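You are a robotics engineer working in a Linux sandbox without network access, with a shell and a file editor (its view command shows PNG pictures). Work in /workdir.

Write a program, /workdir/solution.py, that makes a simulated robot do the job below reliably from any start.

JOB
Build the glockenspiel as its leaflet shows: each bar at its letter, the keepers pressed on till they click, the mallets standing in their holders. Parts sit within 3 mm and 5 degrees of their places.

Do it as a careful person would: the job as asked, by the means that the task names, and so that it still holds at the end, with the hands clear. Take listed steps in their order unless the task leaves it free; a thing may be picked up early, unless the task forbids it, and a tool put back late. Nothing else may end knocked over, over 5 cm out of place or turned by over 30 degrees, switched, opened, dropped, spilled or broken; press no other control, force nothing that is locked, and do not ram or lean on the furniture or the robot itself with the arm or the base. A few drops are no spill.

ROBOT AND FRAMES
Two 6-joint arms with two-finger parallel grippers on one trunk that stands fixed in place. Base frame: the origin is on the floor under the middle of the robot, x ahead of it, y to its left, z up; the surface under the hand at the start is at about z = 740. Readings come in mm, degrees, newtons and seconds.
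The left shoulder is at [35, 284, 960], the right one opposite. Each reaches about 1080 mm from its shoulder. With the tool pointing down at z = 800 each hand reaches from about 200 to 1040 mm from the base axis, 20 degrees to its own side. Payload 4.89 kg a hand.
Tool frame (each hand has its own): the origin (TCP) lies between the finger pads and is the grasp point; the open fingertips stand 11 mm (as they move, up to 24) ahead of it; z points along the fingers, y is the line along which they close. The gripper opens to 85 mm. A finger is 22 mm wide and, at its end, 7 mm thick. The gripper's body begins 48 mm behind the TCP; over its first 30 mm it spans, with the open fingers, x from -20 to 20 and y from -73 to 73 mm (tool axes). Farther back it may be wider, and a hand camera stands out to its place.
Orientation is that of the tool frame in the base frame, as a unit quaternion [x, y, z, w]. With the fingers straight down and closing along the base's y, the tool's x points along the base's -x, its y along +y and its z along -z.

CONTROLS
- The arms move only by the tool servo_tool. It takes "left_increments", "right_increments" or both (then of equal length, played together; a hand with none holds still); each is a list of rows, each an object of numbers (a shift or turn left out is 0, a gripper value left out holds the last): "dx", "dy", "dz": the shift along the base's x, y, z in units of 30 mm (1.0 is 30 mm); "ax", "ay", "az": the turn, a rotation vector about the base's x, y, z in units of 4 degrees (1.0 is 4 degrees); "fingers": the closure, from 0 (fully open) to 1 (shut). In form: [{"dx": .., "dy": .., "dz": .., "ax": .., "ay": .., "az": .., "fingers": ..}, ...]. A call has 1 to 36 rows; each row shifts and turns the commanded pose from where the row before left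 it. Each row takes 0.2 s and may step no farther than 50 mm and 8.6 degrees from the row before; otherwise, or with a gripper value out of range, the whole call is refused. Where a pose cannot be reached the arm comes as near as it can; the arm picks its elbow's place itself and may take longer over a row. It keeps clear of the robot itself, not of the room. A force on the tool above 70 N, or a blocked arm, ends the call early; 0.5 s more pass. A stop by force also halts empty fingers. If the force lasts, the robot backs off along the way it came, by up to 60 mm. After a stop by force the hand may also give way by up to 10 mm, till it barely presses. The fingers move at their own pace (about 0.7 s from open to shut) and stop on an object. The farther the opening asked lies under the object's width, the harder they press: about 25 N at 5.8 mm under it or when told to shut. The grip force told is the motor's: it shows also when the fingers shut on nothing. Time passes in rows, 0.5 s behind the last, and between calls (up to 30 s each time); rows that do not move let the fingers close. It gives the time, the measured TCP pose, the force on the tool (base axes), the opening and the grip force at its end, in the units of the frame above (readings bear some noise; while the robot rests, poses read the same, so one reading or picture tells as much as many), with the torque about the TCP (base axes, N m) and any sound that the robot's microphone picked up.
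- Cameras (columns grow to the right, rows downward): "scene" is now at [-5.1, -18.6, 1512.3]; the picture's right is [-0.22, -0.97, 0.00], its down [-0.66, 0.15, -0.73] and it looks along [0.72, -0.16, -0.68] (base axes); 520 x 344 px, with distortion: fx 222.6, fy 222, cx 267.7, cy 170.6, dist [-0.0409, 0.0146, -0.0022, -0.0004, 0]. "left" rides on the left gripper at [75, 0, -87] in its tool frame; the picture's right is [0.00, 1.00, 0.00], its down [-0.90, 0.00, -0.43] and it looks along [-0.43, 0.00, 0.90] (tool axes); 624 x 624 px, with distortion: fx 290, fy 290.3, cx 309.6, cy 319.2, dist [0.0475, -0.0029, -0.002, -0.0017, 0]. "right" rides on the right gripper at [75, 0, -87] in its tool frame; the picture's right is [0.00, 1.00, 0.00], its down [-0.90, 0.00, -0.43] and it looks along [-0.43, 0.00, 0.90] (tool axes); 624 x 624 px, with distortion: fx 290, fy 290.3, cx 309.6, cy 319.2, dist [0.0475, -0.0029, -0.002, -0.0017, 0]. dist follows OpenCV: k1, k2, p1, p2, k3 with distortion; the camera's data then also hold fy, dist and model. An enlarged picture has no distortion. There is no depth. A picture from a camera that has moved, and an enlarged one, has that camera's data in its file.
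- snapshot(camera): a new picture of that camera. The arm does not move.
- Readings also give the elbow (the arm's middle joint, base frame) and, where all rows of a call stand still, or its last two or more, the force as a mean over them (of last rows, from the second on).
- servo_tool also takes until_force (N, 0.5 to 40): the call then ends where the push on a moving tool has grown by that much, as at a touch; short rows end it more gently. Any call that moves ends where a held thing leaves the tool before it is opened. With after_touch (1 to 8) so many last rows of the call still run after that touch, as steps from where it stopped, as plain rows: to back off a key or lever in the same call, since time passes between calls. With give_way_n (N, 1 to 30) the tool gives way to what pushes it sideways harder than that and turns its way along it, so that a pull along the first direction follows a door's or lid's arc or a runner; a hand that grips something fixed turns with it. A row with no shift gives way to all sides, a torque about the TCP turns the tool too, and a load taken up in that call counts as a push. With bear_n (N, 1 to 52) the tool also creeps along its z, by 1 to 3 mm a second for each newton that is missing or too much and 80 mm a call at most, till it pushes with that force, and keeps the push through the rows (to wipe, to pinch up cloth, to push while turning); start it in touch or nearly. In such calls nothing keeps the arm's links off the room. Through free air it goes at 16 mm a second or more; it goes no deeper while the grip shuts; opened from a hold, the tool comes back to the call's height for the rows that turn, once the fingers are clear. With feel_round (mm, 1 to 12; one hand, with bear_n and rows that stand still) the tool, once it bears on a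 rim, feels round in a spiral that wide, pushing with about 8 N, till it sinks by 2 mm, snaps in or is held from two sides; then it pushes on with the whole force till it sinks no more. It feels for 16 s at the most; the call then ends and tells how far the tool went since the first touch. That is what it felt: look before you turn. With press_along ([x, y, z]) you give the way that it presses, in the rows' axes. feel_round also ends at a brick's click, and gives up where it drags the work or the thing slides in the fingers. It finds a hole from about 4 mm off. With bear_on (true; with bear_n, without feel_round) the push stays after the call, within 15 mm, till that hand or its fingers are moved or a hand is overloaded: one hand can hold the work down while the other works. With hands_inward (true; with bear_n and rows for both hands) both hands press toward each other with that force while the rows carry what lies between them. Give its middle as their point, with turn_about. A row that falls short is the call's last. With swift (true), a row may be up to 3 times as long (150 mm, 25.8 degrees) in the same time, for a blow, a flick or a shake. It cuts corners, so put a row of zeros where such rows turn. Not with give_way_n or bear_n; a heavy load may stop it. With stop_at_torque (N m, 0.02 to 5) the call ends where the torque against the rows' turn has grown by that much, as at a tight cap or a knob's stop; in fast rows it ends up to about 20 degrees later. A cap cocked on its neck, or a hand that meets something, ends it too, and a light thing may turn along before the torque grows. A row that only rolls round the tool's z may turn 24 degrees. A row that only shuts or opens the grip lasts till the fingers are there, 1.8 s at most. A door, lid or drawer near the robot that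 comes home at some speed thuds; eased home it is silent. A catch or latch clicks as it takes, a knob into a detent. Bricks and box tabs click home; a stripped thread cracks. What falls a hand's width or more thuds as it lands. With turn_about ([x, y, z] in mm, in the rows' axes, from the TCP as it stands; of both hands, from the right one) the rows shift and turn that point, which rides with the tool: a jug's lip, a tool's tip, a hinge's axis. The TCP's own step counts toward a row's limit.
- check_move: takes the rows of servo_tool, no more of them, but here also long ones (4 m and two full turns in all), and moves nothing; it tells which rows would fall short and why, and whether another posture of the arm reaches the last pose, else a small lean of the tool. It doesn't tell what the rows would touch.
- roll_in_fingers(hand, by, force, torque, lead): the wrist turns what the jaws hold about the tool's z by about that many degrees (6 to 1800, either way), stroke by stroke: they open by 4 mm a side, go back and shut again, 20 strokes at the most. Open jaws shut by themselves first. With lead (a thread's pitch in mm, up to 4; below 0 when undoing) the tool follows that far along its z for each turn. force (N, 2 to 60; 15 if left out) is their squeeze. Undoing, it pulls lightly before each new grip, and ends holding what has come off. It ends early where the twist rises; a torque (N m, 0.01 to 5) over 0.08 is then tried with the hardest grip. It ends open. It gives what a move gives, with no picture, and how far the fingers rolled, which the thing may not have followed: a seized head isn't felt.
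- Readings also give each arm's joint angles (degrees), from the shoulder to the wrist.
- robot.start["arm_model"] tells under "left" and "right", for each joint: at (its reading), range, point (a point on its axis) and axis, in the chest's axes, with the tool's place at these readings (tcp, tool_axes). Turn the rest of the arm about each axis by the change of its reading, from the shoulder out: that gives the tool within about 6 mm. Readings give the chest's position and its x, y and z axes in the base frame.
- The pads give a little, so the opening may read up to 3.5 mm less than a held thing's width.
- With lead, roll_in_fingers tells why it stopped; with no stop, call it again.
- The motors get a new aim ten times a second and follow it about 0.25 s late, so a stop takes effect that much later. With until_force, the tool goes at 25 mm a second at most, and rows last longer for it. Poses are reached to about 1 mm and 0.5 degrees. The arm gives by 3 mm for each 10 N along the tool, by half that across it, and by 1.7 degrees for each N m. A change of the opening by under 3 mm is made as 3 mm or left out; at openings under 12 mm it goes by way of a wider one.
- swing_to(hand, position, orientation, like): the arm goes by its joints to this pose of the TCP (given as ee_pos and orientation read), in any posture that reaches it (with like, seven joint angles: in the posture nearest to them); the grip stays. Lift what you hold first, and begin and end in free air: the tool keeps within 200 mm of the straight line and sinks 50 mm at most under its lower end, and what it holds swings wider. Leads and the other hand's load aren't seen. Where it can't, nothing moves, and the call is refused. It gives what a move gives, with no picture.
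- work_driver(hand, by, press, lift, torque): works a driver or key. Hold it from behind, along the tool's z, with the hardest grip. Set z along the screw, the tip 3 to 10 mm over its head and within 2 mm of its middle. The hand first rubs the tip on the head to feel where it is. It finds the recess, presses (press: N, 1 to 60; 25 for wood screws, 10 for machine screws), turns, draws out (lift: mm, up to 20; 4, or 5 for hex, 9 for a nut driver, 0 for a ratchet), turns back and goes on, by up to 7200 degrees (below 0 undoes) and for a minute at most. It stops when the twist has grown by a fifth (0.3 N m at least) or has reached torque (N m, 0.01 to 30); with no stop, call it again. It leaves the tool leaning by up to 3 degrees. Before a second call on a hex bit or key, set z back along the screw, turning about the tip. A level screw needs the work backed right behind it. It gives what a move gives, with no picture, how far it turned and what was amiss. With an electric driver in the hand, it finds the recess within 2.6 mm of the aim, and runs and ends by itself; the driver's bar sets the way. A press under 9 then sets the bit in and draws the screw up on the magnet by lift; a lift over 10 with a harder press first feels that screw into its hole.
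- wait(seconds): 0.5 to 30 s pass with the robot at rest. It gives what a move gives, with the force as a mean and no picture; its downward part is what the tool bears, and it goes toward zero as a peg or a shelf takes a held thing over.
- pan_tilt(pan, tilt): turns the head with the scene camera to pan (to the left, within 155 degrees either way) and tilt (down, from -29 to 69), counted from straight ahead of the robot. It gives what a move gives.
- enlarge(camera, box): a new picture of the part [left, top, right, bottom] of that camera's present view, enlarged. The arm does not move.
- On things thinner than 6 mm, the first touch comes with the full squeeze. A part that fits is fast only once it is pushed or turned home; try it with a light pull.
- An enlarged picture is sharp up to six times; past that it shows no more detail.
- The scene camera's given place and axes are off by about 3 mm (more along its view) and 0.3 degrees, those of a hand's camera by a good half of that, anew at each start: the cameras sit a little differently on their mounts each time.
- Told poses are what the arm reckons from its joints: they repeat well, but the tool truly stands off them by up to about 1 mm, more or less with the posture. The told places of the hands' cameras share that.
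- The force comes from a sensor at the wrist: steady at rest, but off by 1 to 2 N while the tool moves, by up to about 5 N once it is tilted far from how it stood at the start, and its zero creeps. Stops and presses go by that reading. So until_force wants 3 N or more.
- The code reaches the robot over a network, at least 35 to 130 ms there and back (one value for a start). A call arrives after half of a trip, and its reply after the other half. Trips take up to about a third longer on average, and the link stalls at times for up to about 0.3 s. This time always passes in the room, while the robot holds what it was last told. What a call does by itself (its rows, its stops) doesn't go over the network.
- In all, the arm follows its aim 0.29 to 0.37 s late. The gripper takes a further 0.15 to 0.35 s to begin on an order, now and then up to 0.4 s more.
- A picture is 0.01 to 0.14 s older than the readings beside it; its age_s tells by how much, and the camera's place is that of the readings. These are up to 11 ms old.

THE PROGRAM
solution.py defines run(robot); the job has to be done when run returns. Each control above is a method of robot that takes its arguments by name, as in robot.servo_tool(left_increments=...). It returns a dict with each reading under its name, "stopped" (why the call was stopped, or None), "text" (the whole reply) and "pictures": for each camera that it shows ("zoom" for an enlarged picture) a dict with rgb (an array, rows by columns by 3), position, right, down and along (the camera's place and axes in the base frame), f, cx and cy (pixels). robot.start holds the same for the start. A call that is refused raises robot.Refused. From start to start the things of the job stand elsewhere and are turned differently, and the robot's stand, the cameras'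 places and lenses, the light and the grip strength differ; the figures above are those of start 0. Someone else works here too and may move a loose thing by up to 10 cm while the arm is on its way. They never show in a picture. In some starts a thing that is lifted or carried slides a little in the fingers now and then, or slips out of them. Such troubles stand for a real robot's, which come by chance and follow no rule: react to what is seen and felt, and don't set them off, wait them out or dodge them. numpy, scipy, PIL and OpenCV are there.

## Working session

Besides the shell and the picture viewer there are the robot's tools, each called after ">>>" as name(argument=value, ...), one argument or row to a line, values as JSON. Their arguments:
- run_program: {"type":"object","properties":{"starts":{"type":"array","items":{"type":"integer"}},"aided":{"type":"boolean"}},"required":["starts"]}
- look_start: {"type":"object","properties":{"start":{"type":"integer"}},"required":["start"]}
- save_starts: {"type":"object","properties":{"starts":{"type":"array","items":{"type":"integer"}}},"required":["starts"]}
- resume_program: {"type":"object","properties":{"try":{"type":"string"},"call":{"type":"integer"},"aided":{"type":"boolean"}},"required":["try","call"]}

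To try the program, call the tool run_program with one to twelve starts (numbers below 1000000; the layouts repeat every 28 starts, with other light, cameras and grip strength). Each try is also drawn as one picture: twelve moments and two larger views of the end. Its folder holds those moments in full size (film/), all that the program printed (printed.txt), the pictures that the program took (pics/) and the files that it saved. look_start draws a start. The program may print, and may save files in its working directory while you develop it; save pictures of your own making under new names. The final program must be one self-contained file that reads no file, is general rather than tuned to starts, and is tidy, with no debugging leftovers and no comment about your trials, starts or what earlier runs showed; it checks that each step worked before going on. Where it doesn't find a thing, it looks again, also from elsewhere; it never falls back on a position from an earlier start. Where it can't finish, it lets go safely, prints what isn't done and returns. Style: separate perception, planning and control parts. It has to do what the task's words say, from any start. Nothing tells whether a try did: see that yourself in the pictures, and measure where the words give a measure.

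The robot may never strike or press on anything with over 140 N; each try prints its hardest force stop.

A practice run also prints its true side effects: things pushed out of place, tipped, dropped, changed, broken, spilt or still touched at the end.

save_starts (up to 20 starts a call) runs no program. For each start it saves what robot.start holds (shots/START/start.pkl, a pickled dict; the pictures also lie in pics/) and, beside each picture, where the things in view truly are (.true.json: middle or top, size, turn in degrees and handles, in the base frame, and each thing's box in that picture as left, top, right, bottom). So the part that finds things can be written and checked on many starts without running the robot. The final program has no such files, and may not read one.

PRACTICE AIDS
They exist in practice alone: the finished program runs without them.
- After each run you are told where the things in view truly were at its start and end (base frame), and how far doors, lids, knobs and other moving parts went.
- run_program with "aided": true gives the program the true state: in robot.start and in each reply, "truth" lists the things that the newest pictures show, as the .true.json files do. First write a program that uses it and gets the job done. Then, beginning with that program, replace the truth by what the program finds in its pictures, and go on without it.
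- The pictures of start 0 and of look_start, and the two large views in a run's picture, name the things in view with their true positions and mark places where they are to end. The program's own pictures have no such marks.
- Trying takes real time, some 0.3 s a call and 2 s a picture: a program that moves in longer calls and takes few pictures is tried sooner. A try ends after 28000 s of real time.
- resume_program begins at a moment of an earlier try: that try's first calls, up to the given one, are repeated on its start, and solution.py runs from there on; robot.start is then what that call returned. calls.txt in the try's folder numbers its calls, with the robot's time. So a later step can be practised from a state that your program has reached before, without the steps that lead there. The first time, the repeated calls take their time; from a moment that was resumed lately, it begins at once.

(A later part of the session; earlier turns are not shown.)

>>> run_program(
  starts=[17,19,20,21,22,24],
  aided=true,
)

```text
start 17: the program ran to its end; ended at 464 s after 242 calls; force stops 0; side effects: none; picture: runs/033_start17/film.png
truly, at the start (base frame, mm): felt strip middle [813.0, -114.0, 753.0], turned -90.0 degrees; mallet middle [702.0, -93.0, 761.0], turned 0.0 degrees; felt strip middle [776.0, -114.0, 753.0], turned -90.0 degrees; mallet middle [737.0, -125.0, 761.0], turned 180.0 degrees; low c note bar middle [879.0, 173.0, 758.0], turned 0.0 degrees; d note bar middle [936.0, -401.0, 758.0], turned 0.0 degrees; e note bar middle [993.0, 173.0, 758.0], turned 0.0 degrees; f note bar middle [822.0, -401.0, 758.0], turned 0.0 degrees; g note bar middle [822.0, 173.0, 758.0], turned 0.0 degrees; a note bar middle [993.0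, -401.0, 758.0], turned 0.0 degrees; b note bar middle [936.0, 173.0, 758.0], turned 0.0 degrees; high c note bar middle [879.0, -401.0, 758.0], turned 0.0 degrees; rubber keeper middle [745.0, 20.0, 755.0], turned 92.0 degrees; rubber keeper middle [739.0, -282.0, 755.0], turned 67.0 degrees; rubber keeper middle [730.0, 99.0, 755.0], turned 29.0 degrees; rubber keeper middle [698.0, -369.0, 755.0], turned 47.0 degrees
truly, at the end (base frame, mm): felt strip middle [990.0, -95.0, 785.0], turned -93.0 degrees; mallet middle [702.0, -93.0, 761.0], turned 0.0 degrees; felt strip middle [891.0, -96.0, 785.0], turned -87.0 degrees; mallet middle [737.0, -125.0, 761.0], turned 180.0 degrees; low c note bar middle [940.0, 37.0, 792.0], turned 90.0 degrees; d note bar middle [938.0, -126.0, 802.0], turned 62.0 degrees; e note bar middle [993.0, 173.0, 758.0], turned 0.0 degrees; f note bar middle [822.0, -401.0, 758.0], turned 0.0 degrees; g note bar middle [822.0, 173.0, 758.0], turned 0.0 degrees; a note bar middle [993.0, -401.0, 758.0], turned 0.0 degrees; b note bar middle [936.0, 173.0, 758.0], turned 0.0 degrees; high c note bar middle [879.0, -401.0, 758.0], turned 0.0 degrees; rubber keeper middle [745.0, 20.0, 755.0], turned 92.0 degrees; rubber keeper middle [739.0, -282.0, 755.0], turned 67.0 degrees; rubber keeper middle [730.0, 99.0, 755.0], turned 29.0 degrees; rubber keeper middle [698.0, -369.0, 755.0], turned 47.0 degrees
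low C bar: a move was stopped: dev drop
D bar: a move was stopped: dev drop
D bar: no D bar is to be seen
D bar: no D bar is to be seen
D bar: dev: given up
D bar: dev: given up
D bar: dev: given up
D bar: dev: given up
D bar: dev: given up
Stopped: the D bar could not be put in
Not done: D bar, E bar, F bar, G bar, A bar, B bar, high C bar, keeper of low C, keeper of D, keeper of E, keeper of F, keeper of G, keeper of A, keeper of B, keeper of high C, far mallet, near mallet

start 19: the program ran to its end; ended at 1006 s after 558 calls; force stops 0; side effects: none; picture: runs/033_start19/film.png
truly, at the start (base frame, mm): felt strip middle [762.0, -134.0, 753.0], turned 95.0 degrees; mallet middle [652.0, -93.0, 761.0], turned 0.0 degrees; felt strip middle [726.0, -114.0, 753.0], turned -90.0 degrees; mallet middle [687.0, -125.0, 761.0], turned 180.0 degrees; low c note bar middle [829.0, 173.0, 758.0], turned 0.0 degrees; d note bar middle [886.0, -401.0, 758.0], turned 0.0 degrees; e note bar middle [943.0, 173.0, 758.0], turned 0.0 degrees; f note bar middle [772.0, -401.0, 758.0], turned 0.0 degrees; g note bar middle [772.0, 173.0, 758.0], turned 0.0 degrees; a note bar middle [943.0, -401.0, 758.0], turned 0.0 degrees; b note bar middle [886.0, 173.0, 758.0], turned 0.0 degrees; high c note bar middle [829.0, -401.0, 758.0], turned 0.0 degrees; rubber keeper middle [685.0, 91.0, 755.0], turned -60.0 degrees; rubber keeper middle [708.0, -329.0, 755.0], turned -90.0 degrees; rubber keeper middle [668.0, 167.0, 755.0], turned 34.0 degrees; rubber keeper middle [668.0, -372.0, 755.0], turned -90.0 degrees
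truly, at the end (base frame, mm): felt strip middle [940.0, -93.0, 785.0], turned 87.0 degrees; mallet middle [910.0, -273.0, 869.0], turned 16.0 degrees; felt strip middle [842.0, -94.0, 785.0], turned -87.0 degrees; mallet middle [864.0, -277.0, 869.0], turned 165.0 degrees; low c note bar middle [889.0, 40.0, 792.0], turned -90.0 degrees; d note bar middle [889.0, 1.0, 792.0], turned 90.0 degrees; e note bar middle [890.0, -36.0, 792.0], turned -90.0 degrees; f note bar middle [890.0, -74.0, 792.0], turned 90.0 degrees; g note bar middle [890.0, -112.0, 792.0], turned -90.0 degrees; a note bar middle [891.0, -150.0, 792.0], turned -90.0 degrees; b note bar middle [890.0, -188.0, 792.0], turned -90.0 degrees; high c note bar middle [890.0, -227.0, 792.0], turned 90.0 degrees; rubber keeper middle [932.0, 2.0, 802.0], turned -62.0 degrees; rubber keeper middle [928.0, -74.0, 802.0], turned 114.0 degrees; rubber keeper middle [934.0, 40.0, 802.0], turned -96.0 degrees; rubber keeper middle [929.0, -36.0, 802.0], turned -109.0 degrees
A bar: a move was stopped: dev drop
keeper of E: a move was stopped: dev drop
The glockenspiel is built.

start 20: the program ran to its end; ended at 469 s after 240 calls; force stops 0; side effects: none; picture: runs/033_start20/film.png
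truly, at the start (base frame, mm): felt strip middle [763.0, -114.0, 753.0], turned -90.0 degrees; mallet middle [652.0, -93.0, 761.0], turned 0.0 degrees; felt strip middle [726.0, -114.0, 753.0], turned -90.0 degrees; mallet middle [687.0, -125.0, 761.0], turned 180.0 degrees; low c note bar middle [829.0, 173.0, 758.0], turned 0.0 degrees; d note bar middle [886.0, -401.0, 758.0], turned 0.0 degrees; e note bar middle [943.0, 173.0, 758.0], turned 0.0 degrees; f note bar middle [772.0, -401.0, 758.0], turned 0.0 degrees; g note bar middle [772.0, 173.0, 758.0], turned 0.0 degrees; a note bar middle [943.0, -401.0, 758.0], turned 0.0 degrees; b note bar middle [886.0, 173.0, 758.0], turned 0.0 degrees; high c note bar middle [829.0, -401.0, 758.0], turned 0.0 degrees; rubber keeper middle [738.0, 112.0, 755.0], turned 89.0 degrees; rubber keeper middle [686.0, -269.0, 755.0], turned -3.0 degrees; rubber keeper middle [650.0, 160.0, 755.0], turned 89.0 degrees; rubber keeper middle [668.0, -372.0, 755.0], turned -90.0 degrees
truly, at the end (base frame, mm): felt strip middle [842.0, -96.0, 785.0], turned -87.0 degrees; mallet middle [652.0, -93.0, 761.0], turned 0.0 degrees; felt strip middle [940.0, -96.0, 785.0], turned -93.0 degrees; mallet middle [687.0, -125.0, 761.0], turned 180.0 degrees; low c note bar middle [891.0, 38.0, 792.0], turned 90.0 degrees; d note bar middle [891.0, -1.0, 792.0], turned 90.0 degrees; e note bar middle [896.0, 34.0, 801.0], turned -57.0 degrees; f note bar middle [772.0, -401.0, 758.0], turned 0.0 degrees; g note bar middle [772.0, 173.0, 758.0], turned 0.0 degrees; a note bar middle [943.0, -401.0, 758.0], turned 0.0 degrees; b note bar middle [886.0, 173.0, 758.0], turned 0.0 degrees; high c note bar middle [829.0, -401.0, 758.0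], turned 0.0 degrees; rubber keeper middle [738.0, 112.0, 755.0], turned 89.0 degrees; rubber keeper middle [686.0, -269.0, 755.0], turned -3.0 degrees; rubber keeper middle [650.0, 160.0, 755.0], turned 89.0 degrees; rubber keeper middle [668.0, -372.0, 755.0], turned -90.0 degrees
E bar: a move was stopped: dev drop
E bar: no E bar is to be seen
E bar: no E bar is to be seen
E bar: dev: given up
E bar: dev: given up
E bar: dev: given up
E bar: dev: given up
E bar: dev: given up
Stopped: the E bar could not be put in
Not done: E bar, F bar, G bar, A bar, B bar, high C bar, keeper of low C, keeper of D, keeper of E, keeper of F, keeper of G, keeper of A, keeper of B, keeper of high C, far mallet, near mallet

start 21: the program ran to its end; ended at 1057 s after 629 calls; force stops 0; side effects: none; picture: runs/033_start21/film.png
truly, at the start (base frame, mm): felt strip middle [813.0, -264.0, 753.0], turned -90.0 degrees; mallet middle [702.0, -243.0, 761.0], turned 0.0 degrees; felt strip middle [776.0, -264.0, 753.0], turned -90.0 degrees; mallet middle [737.0, -275.0, 761.0], turned -180.0 degrees; low c note bar middle [879.0, 23.0, 758.0], turned 0.0 degrees; d note bar middle [936.0, -551.0, 758.0], turned 0.0 degrees; e note bar middle [993.0, 23.0, 758.0], turned 0.0 degrees; f note bar middle [822.0, -551.0, 758.0], turned 0.0 degrees; g note bar middle [822.0, 23.0, 758.0], turned 0.0 degrees; a note bar middle [993.0, -551.0, 758.0], turned 0.0 degrees; b note bar middle [936.0, 23.0, 758.0], turned 0.0 degrees; high c note bar middle [879.0, -551.0, 758.0], turned 0.0 degrees; rubber keeper middle [740.0, -122.0, 755.0], turned 71.0 degrees; rubber keeper middle [772.0, -439.0, 755.0], turned 88.0 degrees; rubber keeper middle [733.0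, -29.0, 755.0], turned -97.0 degrees; rubber keeper middle [719.0, -463.0, 755.0], turned 75.0 degrees
truly, at the end (base frame, mm): felt strip middle [892.0, -245.0, 785.0], turned -87.0 degrees; mallet middle [960.0, -423.0, 869.0], turned 16.0 degrees; felt strip middle [991.0, -245.0, 785.0], turned -93.0 degrees; mallet middle [911.0, -426.0, 869.0], turned 165.0 degrees; low c note bar middle [941.0, -111.0, 792.0], turned -90.0 degrees; d note bar middle [941.0, -149.0, 792.0], turned 90.0 degrees; e note bar middle [941.0, -187.0, 792.0], turned -90.0 degrees; f note bar middle [940.0, -225.0, 792.0], turned -90.0 degrees; g note bar middle [940.0, -264.0, 792.0], turned 90.0 degrees; a note bar middle [940.0, -301.0, 792.0], turned 90.0 degrees; b note bar middle [941.0, -340.0, 792.0], turned -90.0 degrees; high c note bar middle [940.0, -377.0, 792.0], turned -90.0 degrees; rubber keeper middle [983.0, -150.0, 802.0], turned 85.0 degrees; rubber keeper middle [985.0, -112.0, 802.0], turned -100.0 degrees; rubber keeper middle [972.0, -378.0, 802.0], turned 103.0 degrees; rubber keeper middle [975.0, -302.0, 802.0], turned -60.0 degrees
far felt strip: a move was stopped: dev drop
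A bar: a move was stopped: dev drop
high C bar: a move was stopped: dev drop
keeper of low C: a move was stopped: dev drop
keeper of G: a move was stopped: dev drop
The glockenspiel is built.

start 22: the program ran to its end; ended at 394 s after 218 calls; force stops 0; side effects: none; picture: runs/033_start22/film.png
truly, at the start (base frame, mm): felt strip middle [763.0, -214.0, 753.0], turned -90.0 degrees; mallet middle [652.0, -193.0, 761.0], turned 0.0 degrees; felt strip middle [726.0, -214.0, 753.0], turned -90.0 degrees; mallet middle [687.0, -225.0, 761.0], turned 180.0 degrees; low c note bar middle [829.0, 73.0, 758.0], turned 0.0 degrees; d note bar middle [886.0, -501.0, 758.0], turned 0.0 degrees; e note bar middle [943.0, 73.0, 758.0], turned 0.0 degrees; f note bar middle [772.0, -501.0, 758.0], turned 0.0 degrees; g note bar middle [772.0, 73.0, 758.0], turned 0.0 degrees; a note bar middle [943.0, -501.0, 758.0], turned 0.0 degrees; b note bar middle [886.0, 73.0, 758.0], turned 0.0 degrees; high c note bar middle [829.0, -501.0, 758.0], turned 0.0 degrees; rubber keeper middle [714.0, -39.0, 755.0], turned -130.0 degrees; rubber keeper middle [715.0, -403.0, 755.0], turned -14.0 degrees; rubber keeper middle [668.0, 44.0, 755.0], turned -90.0 degrees; rubber keeper middle [660.0, -453.0, 755.0], turned -19.0 degrees
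truly, at the end (base frame, mm): felt strip middle [940.0, -196.0, 785.0], turned -93.0 degrees; mallet middle [652.0, -193.0, 761.0], turned 0.0 degrees; felt strip middle [842.0, -196.0, 785.0], turned -87.0 degrees; mallet middle [687.0, -225.0, 761.0], turned 180.0 degrees; low c note bar middle [891.0, -62.0, 792.0], turned -90.0 degrees; d note bar middle [857.0, -277.0, 799.0], turned -117.0 degrees; e note bar middle [943.0, 73.0, 758.0], turned 0.0 degrees; f note bar middle [772.0, -501.0, 758.0], turned 0.0 degrees; g note bar middle [772.0, 73.0, 758.0], turned 0.0 degrees; a note bar middle [943.0, -501.0, 758.0], turned 0.0 degrees; b note bar middle [886.0, 73.0, 758.0], turned 0.0 degrees; high c note bar middle [829.0, -501.0, 758.0], turned 0.0 degrees; rubber keeper middle [714.0, -39.0, 755.0], turned -130.0 degrees; rubber keeper middle [715.0, -403.0, 755.0], turned -14.0 degrees; rubber keeper middle [668.0, 44.0, 755.0], turned -90.0 degrees; rubber keeper middle [684.0, 101.0, 755.0], turned 104.0 degrees
D bar: a move was stopped: dev drop
D bar: no D bar is to be seen
D bar: no D bar is to be seen
D bar: dev: given up
D bar: dev: given up
D bar: dev: given up
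D bar: dev: given up
D bar: dev: given up
Stopped: the D bar could not be put in
Not done: D bar, E bar, F bar, G bar, A bar, B bar, high C bar, keeper of low C, keeper of D, keeper of E, keeper of F, keeper of G, keeper of A, keeper of B, keeper of high C, far mallet, near mallet

start 24: the program ran to its end; ended at 865 s after 463 calls; force stops 0; side effects: none; picture: runs/033_start24/film.png
truly, at the start (base frame, mm): felt strip middle [813.0, -114.0, 753.0], turned -90.0 degrees; mallet middle [702.0, -93.0, 761.0], turned 0.0 degrees; felt strip middle [776.0, -114.0, 753.0], turned -90.0 degrees; mallet middle [737.0, -125.0, 761.0], turned 180.0 degrees; low c note bar middle [879.0, 173.0, 758.0], turned 0.0 degrees; d note bar middle [936.0, -401.0, 758.0], turned 0.0 degrees; e note bar middle [993.0, 173.0, 758.0], turned 0.0 degrees; f note bar middle [822.0, -401.0, 758.0], turned 0.0 degrees; g note bar middle [822.0, 173.0, 758.0], turned 0.0 degrees; a note bar middle [993.0, -401.0, 758.0], turned 0.0 degrees; b note bar middle [936.0, 173.0, 758.0], turned 0.0 degrees; high c note bar middle [879.0, -401.0, 758.0], turned 0.0 degrees; rubber keeper middle [772.0, 121.0, 755.0], turned 6.0 degrees; rubber keeper middle [767.0, -296.0, 755.0], turned 99.0 degrees; rubber keeper middle [700.0, 173.0, 755.0], turned -116.0 degrees; rubber keeper middle [709.0, -388.0, 755.0], turned 113.0 degrees
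truly, at the end (base frame, mm): felt strip middle [991.0, -95.0, 785.0], turned -93.0 degrees; mallet middle [702.0, -93.0, 761.0], turned 0.0 degrees; felt strip middle [892.0, -95.0, 785.0], turned -87.0 degrees; mallet middle [737.0, -125.0, 761.0], turned 180.0 degrees; low c note bar middle [941.0, 39.0, 792.0], turned -90.0 degrees; d note bar middle [940.0, 1.0, 792.0], turned -90.0 degrees; e note bar middle [941.0, -37.0, 792.0], turned 90.0 degrees; f note bar middle [940.0, -75.0, 792.0], turned -90.0 degrees; g note bar middle [941.0, -113.0, 792.0], turned -90.0 degrees; a note bar middle [940.0, -151.0, 792.0], turned -90.0 degrees; b note bar middle [940.0, -191.0, 792.0], turned -90.0 degrees; high c note bar middle [897.0, -262.0, 772.0], turned 168.0 degrees; rubber keeper middle [772.0, 121.0, 755.0], turned 6.0 degrees; rubber keeper middle [767.0, -296.0, 755.0], turned 99.0 degrees; rubber keeper middle [700.0, 173.0, 755.0], turned -116.0 degrees; rubber keeper middle [709.0, -388.0, 755.0], turned 113.0 degrees
far felt strip: a move was stopped: dev drop
near felt strip: the fingers missed the felt strip
E bar: a move was stopped: dev drop
A bar: a move was stopped: dev drop
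high C bar: a move was stopped: dev drop
high C bar: no high C bar is to be seen
high C bar: no high C bar is to be seen
high C bar: dev: given up
high C bar: dev: given up
high C bar: dev: given up
high C bar: dev: given up
high C bar: dev: given up
Stopped: the high C bar could not be put in
Not done: high C bar, keeper of low C, keeper of D, keeper of E, keeper of F, keeper of G, keeper of A, keeper of B, keeper of high C, far mallet, near mallet
```

```bash
cd /workdir && ls && wc -l src/*.py && for s in 17 20 22 24; do echo == $s; grep -A14 DEVDROP runs/033_start$s/log.txt | cut -c1-220 | tail -40; done
```

```text
ba1.py
cols.py
dev.py
drop.py
e0.py
e1.py
e2.py
e3.py
e4.py
e5.py
e6.py
ed.py
lg.sh
lib0.py
lib1.py
m2.py
m3.py
m4.py
m5.py
main.py
mk.py
mo.py
pics
reach.py
runs
sets.pkl
shots
sm.sh
solution.py
src
src_025
start0
t1.py
t10.py
t11.py
t12.py
t13.py
t14.py
t15.py
t16.py
t17.py
t18.py
t19.py
t2.py
t20.py
t3.py
t4.py
t5.py
t6.py
t7.py
t8.py
t9.py
tools.py
v
   68 src/a_base.py
  155 src/b_kit.py
  185 src/c_see.py
  278 src/d_find.py
  236 src/e_plan.py
  133 src/f_move.py
  362 src/g_job.py
 1417 total
== 17
[81] PRINT DEVDROP at [-29.05 183.62  60.83  34.11 -15.38  -0.04] row 10
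[82]      l 1 {} [-29.04 183.67  60.93  34.09 -15.35  -0.14] F [-0.1 -0.1 -0.1] T [ 0.2 -0.4  0.2] gap 0.0 18.7 
[82] PRINT low C bar: a move was stopped: dev drop
[83]      l 1 {} [-29.04 183.67  60.93  34.09 -15.35  -0.14] F [-0.3 -0.5 -0.2] T [ 0.6 -0.6  0.3] gap 30.0 0.1 
[87]   track True [939.52 -95.5  760.7    0.05]
[92]   examine low C bar [-49.85 234.     2.01] s0.65 -> [-49.84 233.7    1.6   67.53   0.01  -8.06]
[92]   take left cost 31 [ -49.32  233.49   -2.36 -112.47  -15.01    8.06] -> [  0.  133.   27.5  -0.  -15.    0. ]
[94]   fit take low C bar s0.56 [ -49.84  233.85    1.36 -112.47   -0.13    8.11] d [-0.14 -0.09 -0.23  0.05 -0.12 -0.  ] off 0.3
[96]      l 16 {'until_force': 5} [ -50.21  233.29   -2.38 -112.49  -14.91    8.22] F [-0.3 -1.1  0.1] T [ 1.8 -0.3  0.1] gap 32.1 0.1 
[99]      l 1 {} [ -49.21  234.39   -2.48 -112.49  -14.91    8.22] F [-0.7 -0.8  0. ] T [ 1.7 -0.7  0.3] gap 25.2 24.6 
[100]      l 4 {'until_force': 12} [ -49.11  234.09   13.52 -112.49  -14.91    8.22] F [-0.5 -0.8 -0.6] T [ 1.5 -0.7  0. ] gap 25.2 24.6 
[102]   track True [940.68 -97.83 760.67  -0.1 ]
[103]   fit fit_held low C bar s0.44 [-13.53 134.4   63.67  -0.45  -0.39   2.3 ] d [-1.21 -1.12 -0.39  2.24 -0.25 -0.15] off 1.8
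[106]      l 20 {'until_force': 7} [  0.41 133.81  28.65   0.29 -15.06  -2.11] F [-1.3 -0.2  6.4] T [0.2 0.3 0.4] gap 25.2 24.6 
[107]      l 1 {} [  0.31 133.81  28.65   0.29 -15.06  -2.11] F [-0.3 -0.4  0.1] T [ 0.8 -0.5  0.3] gap 30.3 0.1 
--
[134] PRINT DEVDROP at [ -2.84  70.97  60.32  -5.3  -19.83  -0.11] row 15
[135]      r 1 {} [ -2.94  70.87  60.42  -5.3  -19.83  -0.11] F [ 0.  -0.2 -0.3] T [ 0.4 -0.2 -0.3] gap 0.0 19.0 
[135] PRINT D bar: a move was stopped: dev drop
[136]      r 1 {} [ -2.94  70.87  60.42  -5.3  -19.83  -0.11] F [ 0.   0.  -0.1] T [ 0.2  0.1 -0.3] gap 30.0 0.0 
[139]   track True [939.81 -95.72 760.67   0.07]
[179] PRINT D bar: no D bar is to be seen
[180]      r 1 {} [-228.6  -389.1   188.93   20.1    -0.07   -0.25] F [ 0.2  0.5 -0.2] T [-0.5  0.  -0.2] gap 30.0 0.0 
[183]   track True [939.81 -95.5  760.48   0.06]
[209]   examine D bar [  -4.36 -182.64   37.56] s0.44 -> None
[224] PRINT D bar: no D bar is to be seen
[225]      l 1 {} [ 21.12 378.57 191.44  19.56 -10.53  -5.91] F [-0.5 -1.2  0.2] T [ 1.8 -0.7  0.4] gap 30.0 0.0 
[229]   track True [939.86 -95.48 760.43   0.06]
[229] PRINT D bar: dev: given up
[230]      r 1 {} [-52.4   -3.51 151.33  -0.12  -3.55   1.84] F [-0.4 -0.2 -0.2] T [ 0.5 -0.8 -0.3] gap 30.0 0.1 
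[233]   track True [939.69 -95.6  760.28   0.08]
== 20
[136] PRINT DEVDROP at [-13.1   69.    61.33   5.52  -9.88  -9.95] row 15
[137]      l 1 {} [-13.1   68.9   61.33   5.52  -9.88  -9.95] F [0.9 0.2 0.8] T [-0.1  1.9 -0.3] gap 0.0 30.5 
[137] PRINT E bar: a move was stopped: dev drop
[138]      l 1 {} [-13.1   68.9   61.33   5.52  -9.88  -9.95] F [0.7 0.3 0.8] T [ 0.   1.6 -0.2] gap 30.0 0.0 
[141]   track True [889.76 -95.85 760.47   0.18]
[182] PRINT E bar: no E bar is to be seen
[183]      r 1 {} [-228.7  -389.08  188.63   19.86    0.34    0.06] F [0.6 0.  0.1] T [0.1 0.8 0. ] gap 30.0 0.1 
[186]   track True [891.   -93.62 761.35   0.21]
[225] PRINT E bar: no E bar is to be seen
[226]      l 1 {} [ 47.67 373.87 190.22  19.88  -3.4   -2.47] F [0.  0.9 0.5] T [-1.6  0.1 -0.2] gap 30.0 0.0 
[229]   track True [889.83 -95.88 760.43   0.19]
[229] PRINT E bar: dev: given up
[231]   track True [889.9  -95.93 760.52   0.18]
[231] PRINT E bar: dev: given up
[233]   track True [889.82 -95.85 760.36   0.19]
== 22
[116] PRINT DEVDROP at [-33.84  52.83  59.99  -9.51  -0.13  -0.22] row 14
[117]      r 1 {} [-33.84  52.93  60.29  -9.51  -0.13  -0.22] F [-0.2 -0.2 -0.2] T [ 0.4 -0.3 -0.1] gap 0.0 24.9 
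[117] PRINT D bar: a move was stopped: dev drop
[118]      r 1 {} [-33.84  52.93  60.29  -9.51  -0.13  -0.22] F [-0.4 -0.5 -0.3] T [ 0.8 -0.7 -0.1] gap 30.1 0.0 
[121]   track True [ 891.56 -194.6   760.36    0.11]
[159] PRINT D bar: no D bar is to be seen
[160]      r 1 {} [-229.15 -388.71  189.14   19.93   -0.36    0.05] F [-0.3 -0.4  0. ] T [ 0.7 -0.4 -0.2] gap 30.1 0.0 
[163]   track True [ 891.71 -194.64  760.44    0.11]
[200] PRINT D bar: no D bar is to be seen
[201]      l 1 {} [ 36.11 378.91 190.4   19.58  -6.31  -5.29] F [0.8 0.2 1. ] T [-0.3  1.3  0. ] gap 30.1 0.1 
[205]   track True [ 891.47 -194.73  760.38    0.11]
[205] PRINT D bar: dev: given up
[206]      r 1 {} [-42.91   0.71 149.42  -0.45   0.34   0.23] F [-0.5 -0.4 -0.2] T [ 0.7 -0.7 -0.2] gap 30.1 0.1 
[209]   track True [ 891.83 -194.92  760.12    0.1 ]
[209] PRINT D bar: dev: given up
== 24
[213]   take left cost 47 [ 38.1  269.37  -6.09 -92.49 -25.     5.  ] -> [ -0.    54.5   28.24  -0.   -25.     5.  ]
[215]   fit take E bar s0.78 [ 40.76 268.87  -4.52 -92.46   0.03  -0.04] d [ 0.38  0.18 -1.69 -0.04  0.03  0.02] off 1.4
[217]      l 15 {'until_force': 5} [ 38.66 269.61  -8.04 -92.54 -25.     4.85] F [-0.5  1.   1.3] T [-0.8 -0.7  0.7] gap 31.9 0.1 
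[220]      l 1 {} [ 38.37 268.81  -7.54 -92.54 -25.     4.85] F [-0.1  1.2  1.6] T [-1.1 -0.1  0.1] gap 25.1 27.6 
[221]      l 4 {'until_force': 12} [ 38.37 268.71   8.46 -92.54 -25.     4.85] F [0.  1.  0.2] T [-1.  -0.2  0.1] gap 25.1 27.9 
[223]   track True [941.67 -96.   759.85  -0.14]
[224]   fit fit_held E bar s0.73 [-0.24 55.19 65.88 -1.05  0.04  0.04] d [ 0.82 -0.44 -0.18 -0.01  0.08 -0.72] off 1.4
[227]      l 20 {'until_force': 7} [ -0.37  57.23  27.77   0.5  -25.22   4.74] F [1.2 1.3 4.5] T [-0.4  1.8 -0.2] gap 25.1 28.0 
--
[287] PRINT DEVDROP at [-18.72 -56.79  61.2   -0.1  -10.05 -10.11] row 20
[288]      r 1 {} [-18.72 -56.79  61.2   -0.1  -10.05 -10.11] F [ 0.3 -0.8  0.3] T [1.1 0.9 0.2] gap 0.0 21.4 
[288] PRINT A bar: a move was stopped: dev drop
[289]      r 1 {} [-18.72 -56.79  61.2   -0.1  -10.05 -10.11] F [ 0.3 -0.9  0.2] T [1.3 0.8 0.3] gap 30.1 0.1 
[292]   track True [939.93 -97.21 761.29  -0.2 ]
[296]   examine A bar [-13.77 -75.75  32.84] s0.75 -> [-13.69 -75.53  31.84   2.27   0.38   0.14]
[296]   take right cost 4 [-13.72 -75.52  27.84   2.27  -9.62   0.14] -> [ -0.  -57.   27.5  -0.  -10.    0. ]
[298]   fit take A bar s0.85 [-13.78 -75.3   31.77   2.29   0.33   0.12] d [-0.08  0.23 -0.07 -0.02 -0.05  0.02] off 0.3
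[301]      r 15 {'until_force': 5} [-14.16 -76.03  27.74   2.42  -9.53   0.39] F [ 0.6 -0.3  1. ] T [0.2 1.5 0. ] gap 32.9 0.1 
[303]      r 1 {} [-14.16 -75.03  27.54   2.42  -9.53   0.39] F [ 0.2 -0.2  1.5] T [0.4 0.8 0. ] gap 24.8 27.9 
[304]      r 4 {'until_force': 12} [-14.26 -74.93  42.94   2.42  -9.53   0.39] F [ 0.3 -0.9 -0.2] T [1.1 0.7 0. ] gap 24.8 27.7 
[306]   track True [940.71 -97.18 761.38  -0.14]
[307]   fit fit_held A bar s0.67 [-18.83 -58.17  64.56  -0.11   0.11   0.06] d [ 0.43 -1.48 -0.02 -0.13 -0.11 -0.16] off 1.7
[309]      r 20 {'until_force': 7} [ -0.97 -55.48  26.96   0.17  -9.76   0.34] F [-0.1 -0.2  5.5] T [0.1 2.1 0.3] gap 24.8 27.9 
[310]      r 1 {} [ -1.17 -55.84  27.36   0.18  -9.76   0.46] F [-0.2 -2.2  0.9] T [-0.5  1.3  0.3] gap 29.4 0.0 
--
[359] PRINT DEVDROP at [ -37.65 -137.43   61.23    2.45    0.12   -0.34] row 16
[360]      r 1 {} [ -37.65 -137.53   61.33    2.45    0.12   -0.34] F [-0.6 -0.6  0.7] T [ 0.5 -0.6 -0.1] gap 0.0 22.6 
[360] PRINT high C bar: a move was stopped: dev drop
[361]      r 1 {} [ -37.65 -137.53   61.33    2.45    0.12   -0.34] F [-0.9 -0.8  0.4] T [ 0.8 -0.9  0. ] gap 30.1 0.0 
[364]   track True [939.94 -97.16 761.4   -0.19]
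[403] PRINT high C bar: no high C bar is to be seen
[404]      l 1 {} [-228.59  370.81  189.1    19.88    0.15   -0.21] F [ 0.6  0.5 -0.8] T [-0.7  0.8  0.1] gap 30.1 0.1 
[408]   track True [940.34 -97.69 761.12  -0.19]
[448] PRINT high C bar: no high C bar is to be seen
[449]      r 1 {} [  21.52 -385.71  191.19   19.76  -10.93   -4.93] F [0.  0.  0.6] T [ 0.   0.8 -0.2] gap 30.1 0.0 
[452]   track True [940.27 -97.18 761.67  -0.2 ]
[452] PRINT high C bar: dev: given up
[454]   track True [940.32 -97.34 761.36  -0.2 ]
[454] PRINT high C bar: dev: given up
[456]   track True [940.28 -97.24 761.45  -0.19]
```

```bash
cd /workdir && cat src/a_base.py src/b_kit.py src/c_see.py
```

```text
"""Builds the glockenspiel of the leaflet: felts, bars, keepers, mallets.

Units are mm, degrees and newtons. A pose is a 4 x 4 matrix in the base frame.
A hand's pose is that of its shut fingertips; unturned, the fingers point down
and close along y, and the camera rides on the -x side.
"""
import itertools
from dataclasses import dataclass, replace

import cv2
import numpy as np
from scipy import ndimage
from scipy.optimize import least_squares
from scipy.spatial.transform import Rotation


class Trouble(Exception):
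    """A step did not go as planned."""


# =============================================================================
# Geometry
# =============================================================================
def pose(xyz=(0, 0, 0), yaw=0.0, pitch=0.0, roll=0.0):
    result = np.eye(4)
    result[:3, :3] = Rotation.from_euler("ZXY", [yaw, roll, pitch], degrees=True).as_matrix()
    result[:3, 3] = xyz
    return result


def angles(where):
    """Yaw, pitch and roll of a pose."""
    yaw, roll, pitch = Rotation.from_matrix(where[:3, :3]).as_euler("ZXY", degrees=True)
    return np.array([yaw, pitch, roll])


def nudged(where, change):
    """The pose after a shift along and a turn about its own axes."""
    step = np.eye(4)
    step[:3, :3] = Rotation.from_rotvec(change[3:], degrees=True).as_matrix()
    step[:3, 3] = change[:3]
    return where @ step


def shifted(where, shift):
    return pose(shift) @ where


def raised(where, height):
    return shifted(where, (0, 0, height))


def place(where, points):
    return np.asarray(points, float) @ where[:3, :3].T + where[:3, 3]


def difference(start, end):
    """Shift and rotation vector, in base axes, from one pose to another."""
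    turn = Rotation.from_matrix(end[:3, :3] @ start[:3, :3].T).as_rotvec(degrees=True)
    return end[:3, 3] - start[:3, 3], turn


def lattice(xs, ys, zs=(0.0,)):
    return np.stack(np.meshgrid(xs, ys, zs, indexing="ij"), -1).astype(float)


inverse = np.linalg.inv
length = np.linalg.norm


def box(half_x, half_y, half_z):
    return lattice((-half_x, half_x), (-half_y, half_y), (-half_z, half_z)).reshape(-1, 3)


def ring(radius, z, x=0.0):
    turn = np.linspace(0, 2 * np.pi, max(4 * round(1.3 * radius), 12), endpoint=False)
    return np.stack([x + radius * np.cos(turn), radius * np.sin(turn), np.full(len(turn), z)], 1)


# =============================================================================
# The robot's hand
# =============================================================================
FINGERTIP = 23.6
FULL_GAP = 85.0
SERVO_SHIFT, SERVO_TURN = 1.0, 0.5
TCP_IN_HAND = pose((0, 0, FINGERTIP), pitch=180)
HAND_BODY = np.vstack([lattice((-93, -66), (-25, 0, 25), (109,)).reshape(-1, 3),
                       lattice((-20, 20), (-60, 60), (71,)).reshape(-1, 3), [[58, -25, 89], [58, 25, 89]]])
PLAY = 7.0


def finger_points(gap):
    """Points, in the hand's axes, of the pads, of the way they close and of the fingers behind them."""
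    pad = lattice(np.linspace(-11, 11, 7), (-2.5, 0, 3.5, 7), (0, 5, 10)).reshape(-1, 3)
    back = lattice(np.linspace(-8, 8, 5), (10, 13), (7, 15, 25)).reshape(-1, 3)
    finger = np.vstack([pad, back]) + (0, gap / 2, gap ** 2 / 1000)
    return np.vstack([finger, finger * (1, -1, 1)])


# =============================================================================
# The kit. The frame's origin lies on its plate amid the pins; its x points
# away from the letters and its y towards the low C. Felts and bars lie along
# their own x; keepers and mallets stand along their own z.
# =============================================================================
@dataclass(frozen=True, eq=False)
class Kind:
    """A sort of part: `solids` are convex point sets, `marks` flat figures on it."""
    family: str
    name: str
    width: float
    solids: tuple
    marks: tuple = ()

    @property
    def corners(self):
        return np.vstack(self.solids)

    @property
    def size(self):
        return np.ptp(self.corners, axis=0).max()


NOTES = ("low C", "D", "E", "F", "G", "A", "B", "high C")
DOT_HUES = np.array([2, 24, 48, 105, 175, 228, 295, 342])
BAR_LENGTHS = 160 * 2 ** (-np.array([0, 2, 4, 5, 7, 9, 11, 12]) / 24)
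HOLE_OFFSETS = 0.276 * BAR_LENGTHS
STATIONS = 133.0 - 38.0 * np.arange(8)
PINS = np.c_[np.r_[HOLE_OFFSETS, -HOLE_OFFSETS], np.r_[STATIONS, STATIONS]]
HOLDERS = np.array([[22, -180.7], [-30, -180.7]])
TAPER = 0.05
LETTERS = np.array([[-88.74, 133.78, 0], [-86.60, 95.68, 0], [-84.54, 57.91, 0],
                    [-81.59, 20.08, 0], [-80.55, -18.48, 0], [-78.73, -56.61, 0],
                    [-76.23, -94.31, 0], [-74.15, -132.09, 0]])
ROUGH_PLATE_HEIGHT = 761.0
LEAFLET_X = 170.0
TABLE_Z, MAT_Z, RACK_Z, CHANNEL_Z, FELT_Z, HOLDER_Z, PIN_Z = -21.0, -13.0, -5.0, 19.0, 29.0, 30.0, 43.0

FELT = Kind("felt", "felt strip", 10, (box(150, 5, 5),))
BARS = tuple(Kind("bar", f"{note} bar", 25, (box(span / 2, 12.5, 2.5),),
                  (ring(8, 2.5), ring(2.5, 2.5, -hole), ring(2.5, 2.5, hole), box(span / 2, 12.5, 0) + [0, 0, 2.5]))
             for note, span, hole in zip(NOTES, BAR_LENGTHS, HOLE_OFFSETS))
KEEPER = Kind("keeper", "keeper", 13, (np.vstack([ring(6.5, -7), ring(6.5, 5), ring(4.2, 7)]),))
MALLET_HEAD, MALLET_END = 75.0, -132.0
MALLET = Kind("mallet", "mallet", 8,
              (np.vstack([ring(11 * np.cos(a), MALLET_HEAD + 11 * np.sin(a)) for a in np.radians(range(-85, 90, 10))]),
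               np.vstack([ring(4, MALLET_HEAD - 11), ring(4, MALLET_END + 1), ring(3, MALLET_END)])))
MALLET_FOOT = replace(MALLET, solids=(np.minimum(MALLET.solids[1], (4, 4, MALLET_END + 25)),))


@dataclass(eq=False)
class Part:
    """A part as it was seen; `support` is the share of its outline that the picture bears out."""
    kind: Kind
    pose: np.ndarray
    support: float = 1.0
    picture: object = None

    @property
    def middle(self):
        return self.pose[:3, 3]

    @property
    def corners(self):
        return place(self.pose, self.kind.corners)

    @property
    def foot(self):
        return self.corners[:, 2].min()

    def contains(self, points):
        """Which of these points lie within the part's own box."""
        local = place(inverse(self.pose), points)
        return np.all((local > self.kind.corners.min(0)) & (local < self.kind.corners.max(0)), axis=-1)

    def surroundings(self, margin):
        """The corners of a level box around the part."""
        low, high = self.corners.min(0), self.corners.max(0)
        return box(*((high - low) / 2 + (margin, margin, 0))) + (low + high) / 2


@dataclass(frozen=True, eq=False)
class Seat:
    """A part's place in the frame. It is guided over the last `depth` mm, and is in once it lacks only `slack`."""
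    name: str
    kind: Kind
    pose: np.ndarray
    depth: float
    slack: float


SEATS = (Seat("far felt strip", FELT, pose((49, 0, CHANNEL_Z + 5), 87.22), 4, 1.0),
         Seat("near felt strip", FELT, pose((-49, 0, CHANNEL_Z + 5), 92.78), 4, 1.0),
         *(Seat(bar.name, bar, pose((0, y, FELT_Z + 2.5)), 14, 3.5) for bar, y in zip(BARS, STATIONS)),
         *(Seat(f"keeper of {note}", KEEPER, pose((x, y, FELT_Z + 12.2)), 9, 4)
           for note, x, y in zip(NOTES, HOLE_OFFSETS, STATIONS)),
         Seat("far mallet", MALLET, pose((*HOLDERS[0], -MALLET_END)), 30, 8),
         Seat("near mallet", MALLET, pose((*HOLDERS[1], -MALLET_END)), 30, 8))


def over_plate(points, margin=0.0):
    """Whether points, given in the frame's axes, lie over its plate."""
    x, y = points[..., 0], points[..., 1]
    return (np.abs(x) - TAPER * y < 90 + margin) & (np.abs(y + 20) < 180 + margin)


def ground(points, seats):
    """The height of the mat, the frame and the parts in these seats under points given in the frame's axes."""
    def around(places, radius):
        return length(points[:, None, :2] - places, axis=2).min(1) < radius

    across = np.where(np.abs(points[:, 1]) < 158, np.abs(points[:, 0]) - TAPER * points[:, 1], np.inf)
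    heights = np.select([around(PINS, 4), around(HOLDERS, 11), np.abs(across - 49) < 7.5, np.abs(across - 43) < 16,
                         over_plate(points)], [PIN_Z, HOLDER_Z, CHANNEL_Z + 4, CHANNEL_Z, 0], MAT_Z)
    for seat in seats:
        covered = np.all(np.abs(place(inverse(seat.pose), points)[:, :2]) < seat.kind.corners[:, :2].max(0), axis=1)
        heights[covered] = np.maximum(heights[covered], place(seat.pose, seat.kind.corners)[:, 2].max())
    return heights


def skyline(points):
    """The height that the hand's body has to keep at these points, given in the frame's axes."""
    across = np.where(over_plate(points, 10), np.abs(points[:, 0]), np.inf)
    return np.select([across < 65, across < 95], [PIN_Z + 10, FELT_Z + 10], 15)


# =============================================================================
# Perception
# =============================================================================
class Picture:
    """A hand camera's picture; `mount` corrects its told pose and `gains` its colours."""

    def __init__(self, data, mount=np.zeros(6), gains=np.ones(3)):
        self.rgb = (np.asarray(data["rgb"])[..., :3] * gains).astype(np.float32)
        self.told = np.eye(4)
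        axes = np.array([data["right"], data["down"], data["along"]], float).T
        self.told[:3, :3] = Rotation.from_matrix(axes).as_matrix()
        self.told[:3, 3] = data["position"]
        self.camera = nudged(self.told, mount)
        self.focal = np.array([data["f"], data.get("fy", data["f"])], float)
        self.middle = np.array([data["cx"], data["cy"]], float) - 0.5
        self.distortion = np.array(data.get("dist", np.zeros(5)), float)

    @property
    def eye(self):
        return self.camera[:3, 3]

    def pixels(self, points):
        local = place(inverse(self.camera), points)
        depth = np.maximum(local[..., 2], 1e-3)
        x, y = np.clip(local[..., 0] / depth, -2, 2), np.clip(local[..., 1] / depth, -2, 2)
        k1, k2, p1, p2, k3 = self.distortion
        r2 = x * x + y * y
        gain = 1 + r2 * (k1 + r2 * (k2 + r2 * k3))
        bent = np.stack([x * gain + 2 * p1 * x * y + p2 * (r2 + 2 * x * x),
                         y * gain + 2 * p2 * x * y + p1 * (r2 + 2 * y * y)], -1)
        return bent * self.focal + self.middle

    def shows(self, points):
        pixels = self.pixels(points)
        return np.all((pixels > 1) & (pixels < np.array(self.rgb.shape[1::-1]) - 2), -1)

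    def colours(self, points):
        """The colours at a 2-D array of points; black outside the picture."""
        pixels = self.pixels(points).astype(np.float32)
        return np.maximum(cv2.remap(self.rgb, pixels, None, cv2.INTER_CUBIC), 0)

    def at_height(self, points, z):
        """Where the lines of sight through these points meet a level plane."""
        rays = np.asarray(points, float) - self.eye
        return self.eye + rays * ((z - self.eye[2]) / rays[..., 2])[..., None]


class Plan:
    """A picture redrawn as seen from above on the x-y plane of a pose."""

    def __init__(self, picture, plane, half_x, half_y, cell):
        self.plane, self.cell = plane, cell
        self.corner = -np.array([half_x, half_y], float)
        grid = lattice(np.arange(-half_x, half_x + 1e-6, cell), np.arange(-half_y, half_y + 1e-6, cell))
        self.points = place(plane, grid[:, :, 0])
        self.rgb = picture.colours(self.points)
        self.seen = picture.shows(self.points)

    def point(self, index):
        return place(self.plane, [*(self.corner + np.asarray(index) * self.cell), 0])

    def blobs(self, mask, least, most):
        """Middle, long side, short side, heading and cells of each patch with an area in this range."""
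        count, labels, stats, middles = cv2.connectedComponentsWithStats((mask & self.seen).astype(np.uint8))
        for label in range(1, count):
            if least <= stats[label, cv2.CC_STAT_AREA] * self.cell ** 2 <= most:
                cells = np.nonzero(labels == label)
                spread, axes = np.linalg.eigh(np.cov(cells))
                short, long = np.sqrt(12 * np.maximum(spread, 0)) * self.cell
                along = self.plane[:3, :2] @ axes[:, 1]
                heading = np.degrees(np.arctan2(along[1], along[0]))
                yield self.point(middles[label][::-1]), long, short, heading, cells


def tints(rgb):
    """Red and blue against green, as logarithms: the same in light and shade."""
    logs = np.log(rgb + 6)
    return logs[..., 0] - logs[..., 1], logs[..., 2] - logs[..., 1]


def is_brown(rgb):
    red, blue = tints(rgb)
    return (red > 0.3) & (blue < -0.1)


def is_felt(rgb):
    red, blue = tints(rgb)
    return (red > 0.6) & (red + blue > 0.7)


def search_frame(picture, plate):
    """The frame's rough pose, from its row of eight pale letters on brown wood at about this height."""
    centre = picture.at_height(place(picture.camera, [0, 0, 100]), plate)
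    plan = Plan(picture, pose(centre), 350, 400, 1.0)
    green = cv2.GaussianBlur(plan.rgb[..., 1], (0, 0), 1.0)
    ground = cv2.morphologyEx(green, cv2.MORPH_OPEN, np.ones((15, 15)))
    brown = cv2.blur(is_brown(plan.rgb).astype(np.float32), (19, 19))
    for contrast in (1.7, 1.45, 2.1):
        pale = (green > contrast * ground + 8) & (brown > 0.45)
        marks = np.array([b[0] for b in plan.blobs(pale, 15, 170) if b[1] < 19 and b[2] > 4]).reshape(-1, 3)
        row = LETTERS[0] - LETTERS[-1]
        for first, last in itertools.permutations(marks, 2):
            span = first - last
            if abs(length(span) - length(row)) > 15:
                continue
            expected = last + np.outer(np.linspace(0, 1, 8), span)
            if (length(expected[:, None] - marks, axis=2).min(1) < 4).sum() < 8:
                continue
            frame = pose(yaw=np.degrees(np.arctan2(span[1], span[0]) - np.arctan2(row[1], row[0])))
            frame = shifted(frame, (first + last) / 2 - place(frame, LETTERS[[0, -1]].mean(0)))
            sides = [is_brown(Plan(picture, frame @ pose((x, 0, 0)), 6, 120, 3).rgb).mean() for x in (-55, -110)]
            if sides[0] > sides[1] + 0.2:
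                return frame
    return None


def read_letters(picture, frame):
    """The middles of the letters that show whole near their places: (number, point) pairs."""
    found = []
    for number, letter in enumerate(LETTERS):
        middle = place(frame, letter)
        for reach in (12.0, 7.5, 7.5):
            plan = Plan(picture, shifted(frame, middle - frame[:3, 3]), reach, reach, 0.3)
            if plan.seen.mean() < 0.7:
                break
            green = plan.rgb[..., 1]
            ground, ink = np.percentile(green[plan.seen], (35, 97))
            if ink < 1.3 * ground + 8:
                break
            weight = np.clip((green - ground) / (ink - ground) - 0.25, 0, 0.6)
            middle = plan.point(ndimage.center_of_mass(weight))
        else:
            rim = np.ones(green.shape, bool)
            rim[3:-3, 3:-3] = False
            wood = (tints(plan.rgb[rim])[0] > 0.2) & ~is_felt(plan.rgb[rim])
            clean = wood.mean() > 0.72 and (weight[rim] > 0.3).mean() < 0.02
            if clean and plan.seen.all() and 18 < (weight > 0.25).sum() * plan.cell ** 2 < 85:
                found.append((number, middle))
    return found


def sight_misses(camera, told, seen, points):
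    """By how many mm the lines of sight from `told` through `seen` miss these points, were the camera at `camera`."""
    rays = place(inverse(told), seen)
    rays /= length(rays, axis=-1, keepdims=True)
    return np.cross(rays, place(inverse(camera), points))


def track_frame(picture, frame):
    """The frame's pose as this picture shows it, or None if too few letters show."""
    letters = read_letters(picture, frame)
    if len(letters) < 3:
        return None
    numbers, seen = map(np.array, zip(*letters))
    spread = np.array([3, 3, 0.7, 0.1, 0.01, 1.0])

    def misses(change):
        points = place(nudged(frame, change), LETTERS[numbers])
        return np.r_[sight_misses(picture.camera, picture.camera, seen, points).ravel() / 0.15, change / spread]

    fit = least_squares(misses, np.zeros(6), loss="soft_l1", x_scale=spread)
    if np.median(length(fit.fun[:-6].reshape(-1, 3), axis=1)) > 4:
        return None
    tracked = nudged(frame, fit.x)
    return pose(tracked[:3, 3], angles(tracked)[0])


def calibrate(pictures, frame):
    """The camera's mounting error and the frame's pose, from the letters in several views."""
    views = [(picture, *map(np.array, zip(*letters))) for picture in pictures
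             if len(letters := read_letters(picture, frame)) >= 3]
    if len(views) < 3:
        raise Trouble("too few views of the letters")
    spread = np.array([1.5, 1.5, 3, 0.2, 0.2, 0.2, 30, 30, 30, 10])

    def misses(guess):
        moved = frame @ pose(guess[6:9], guess[9])
        parts = [sight_misses(nudged(picture.told, guess[:6]), picture.camera, seen,
                              place(moved, LETTERS[numbers])).ravel() / 0.6 for picture, numbers, seen in views]
        return np.concatenate([*parts, guess / spread])

    guess = least_squares(misses, np.zeros(10), loss="soft_l1", x_scale=spread).x
    return guess[:6], frame @ pose(guess[6:9], guess[9])
```

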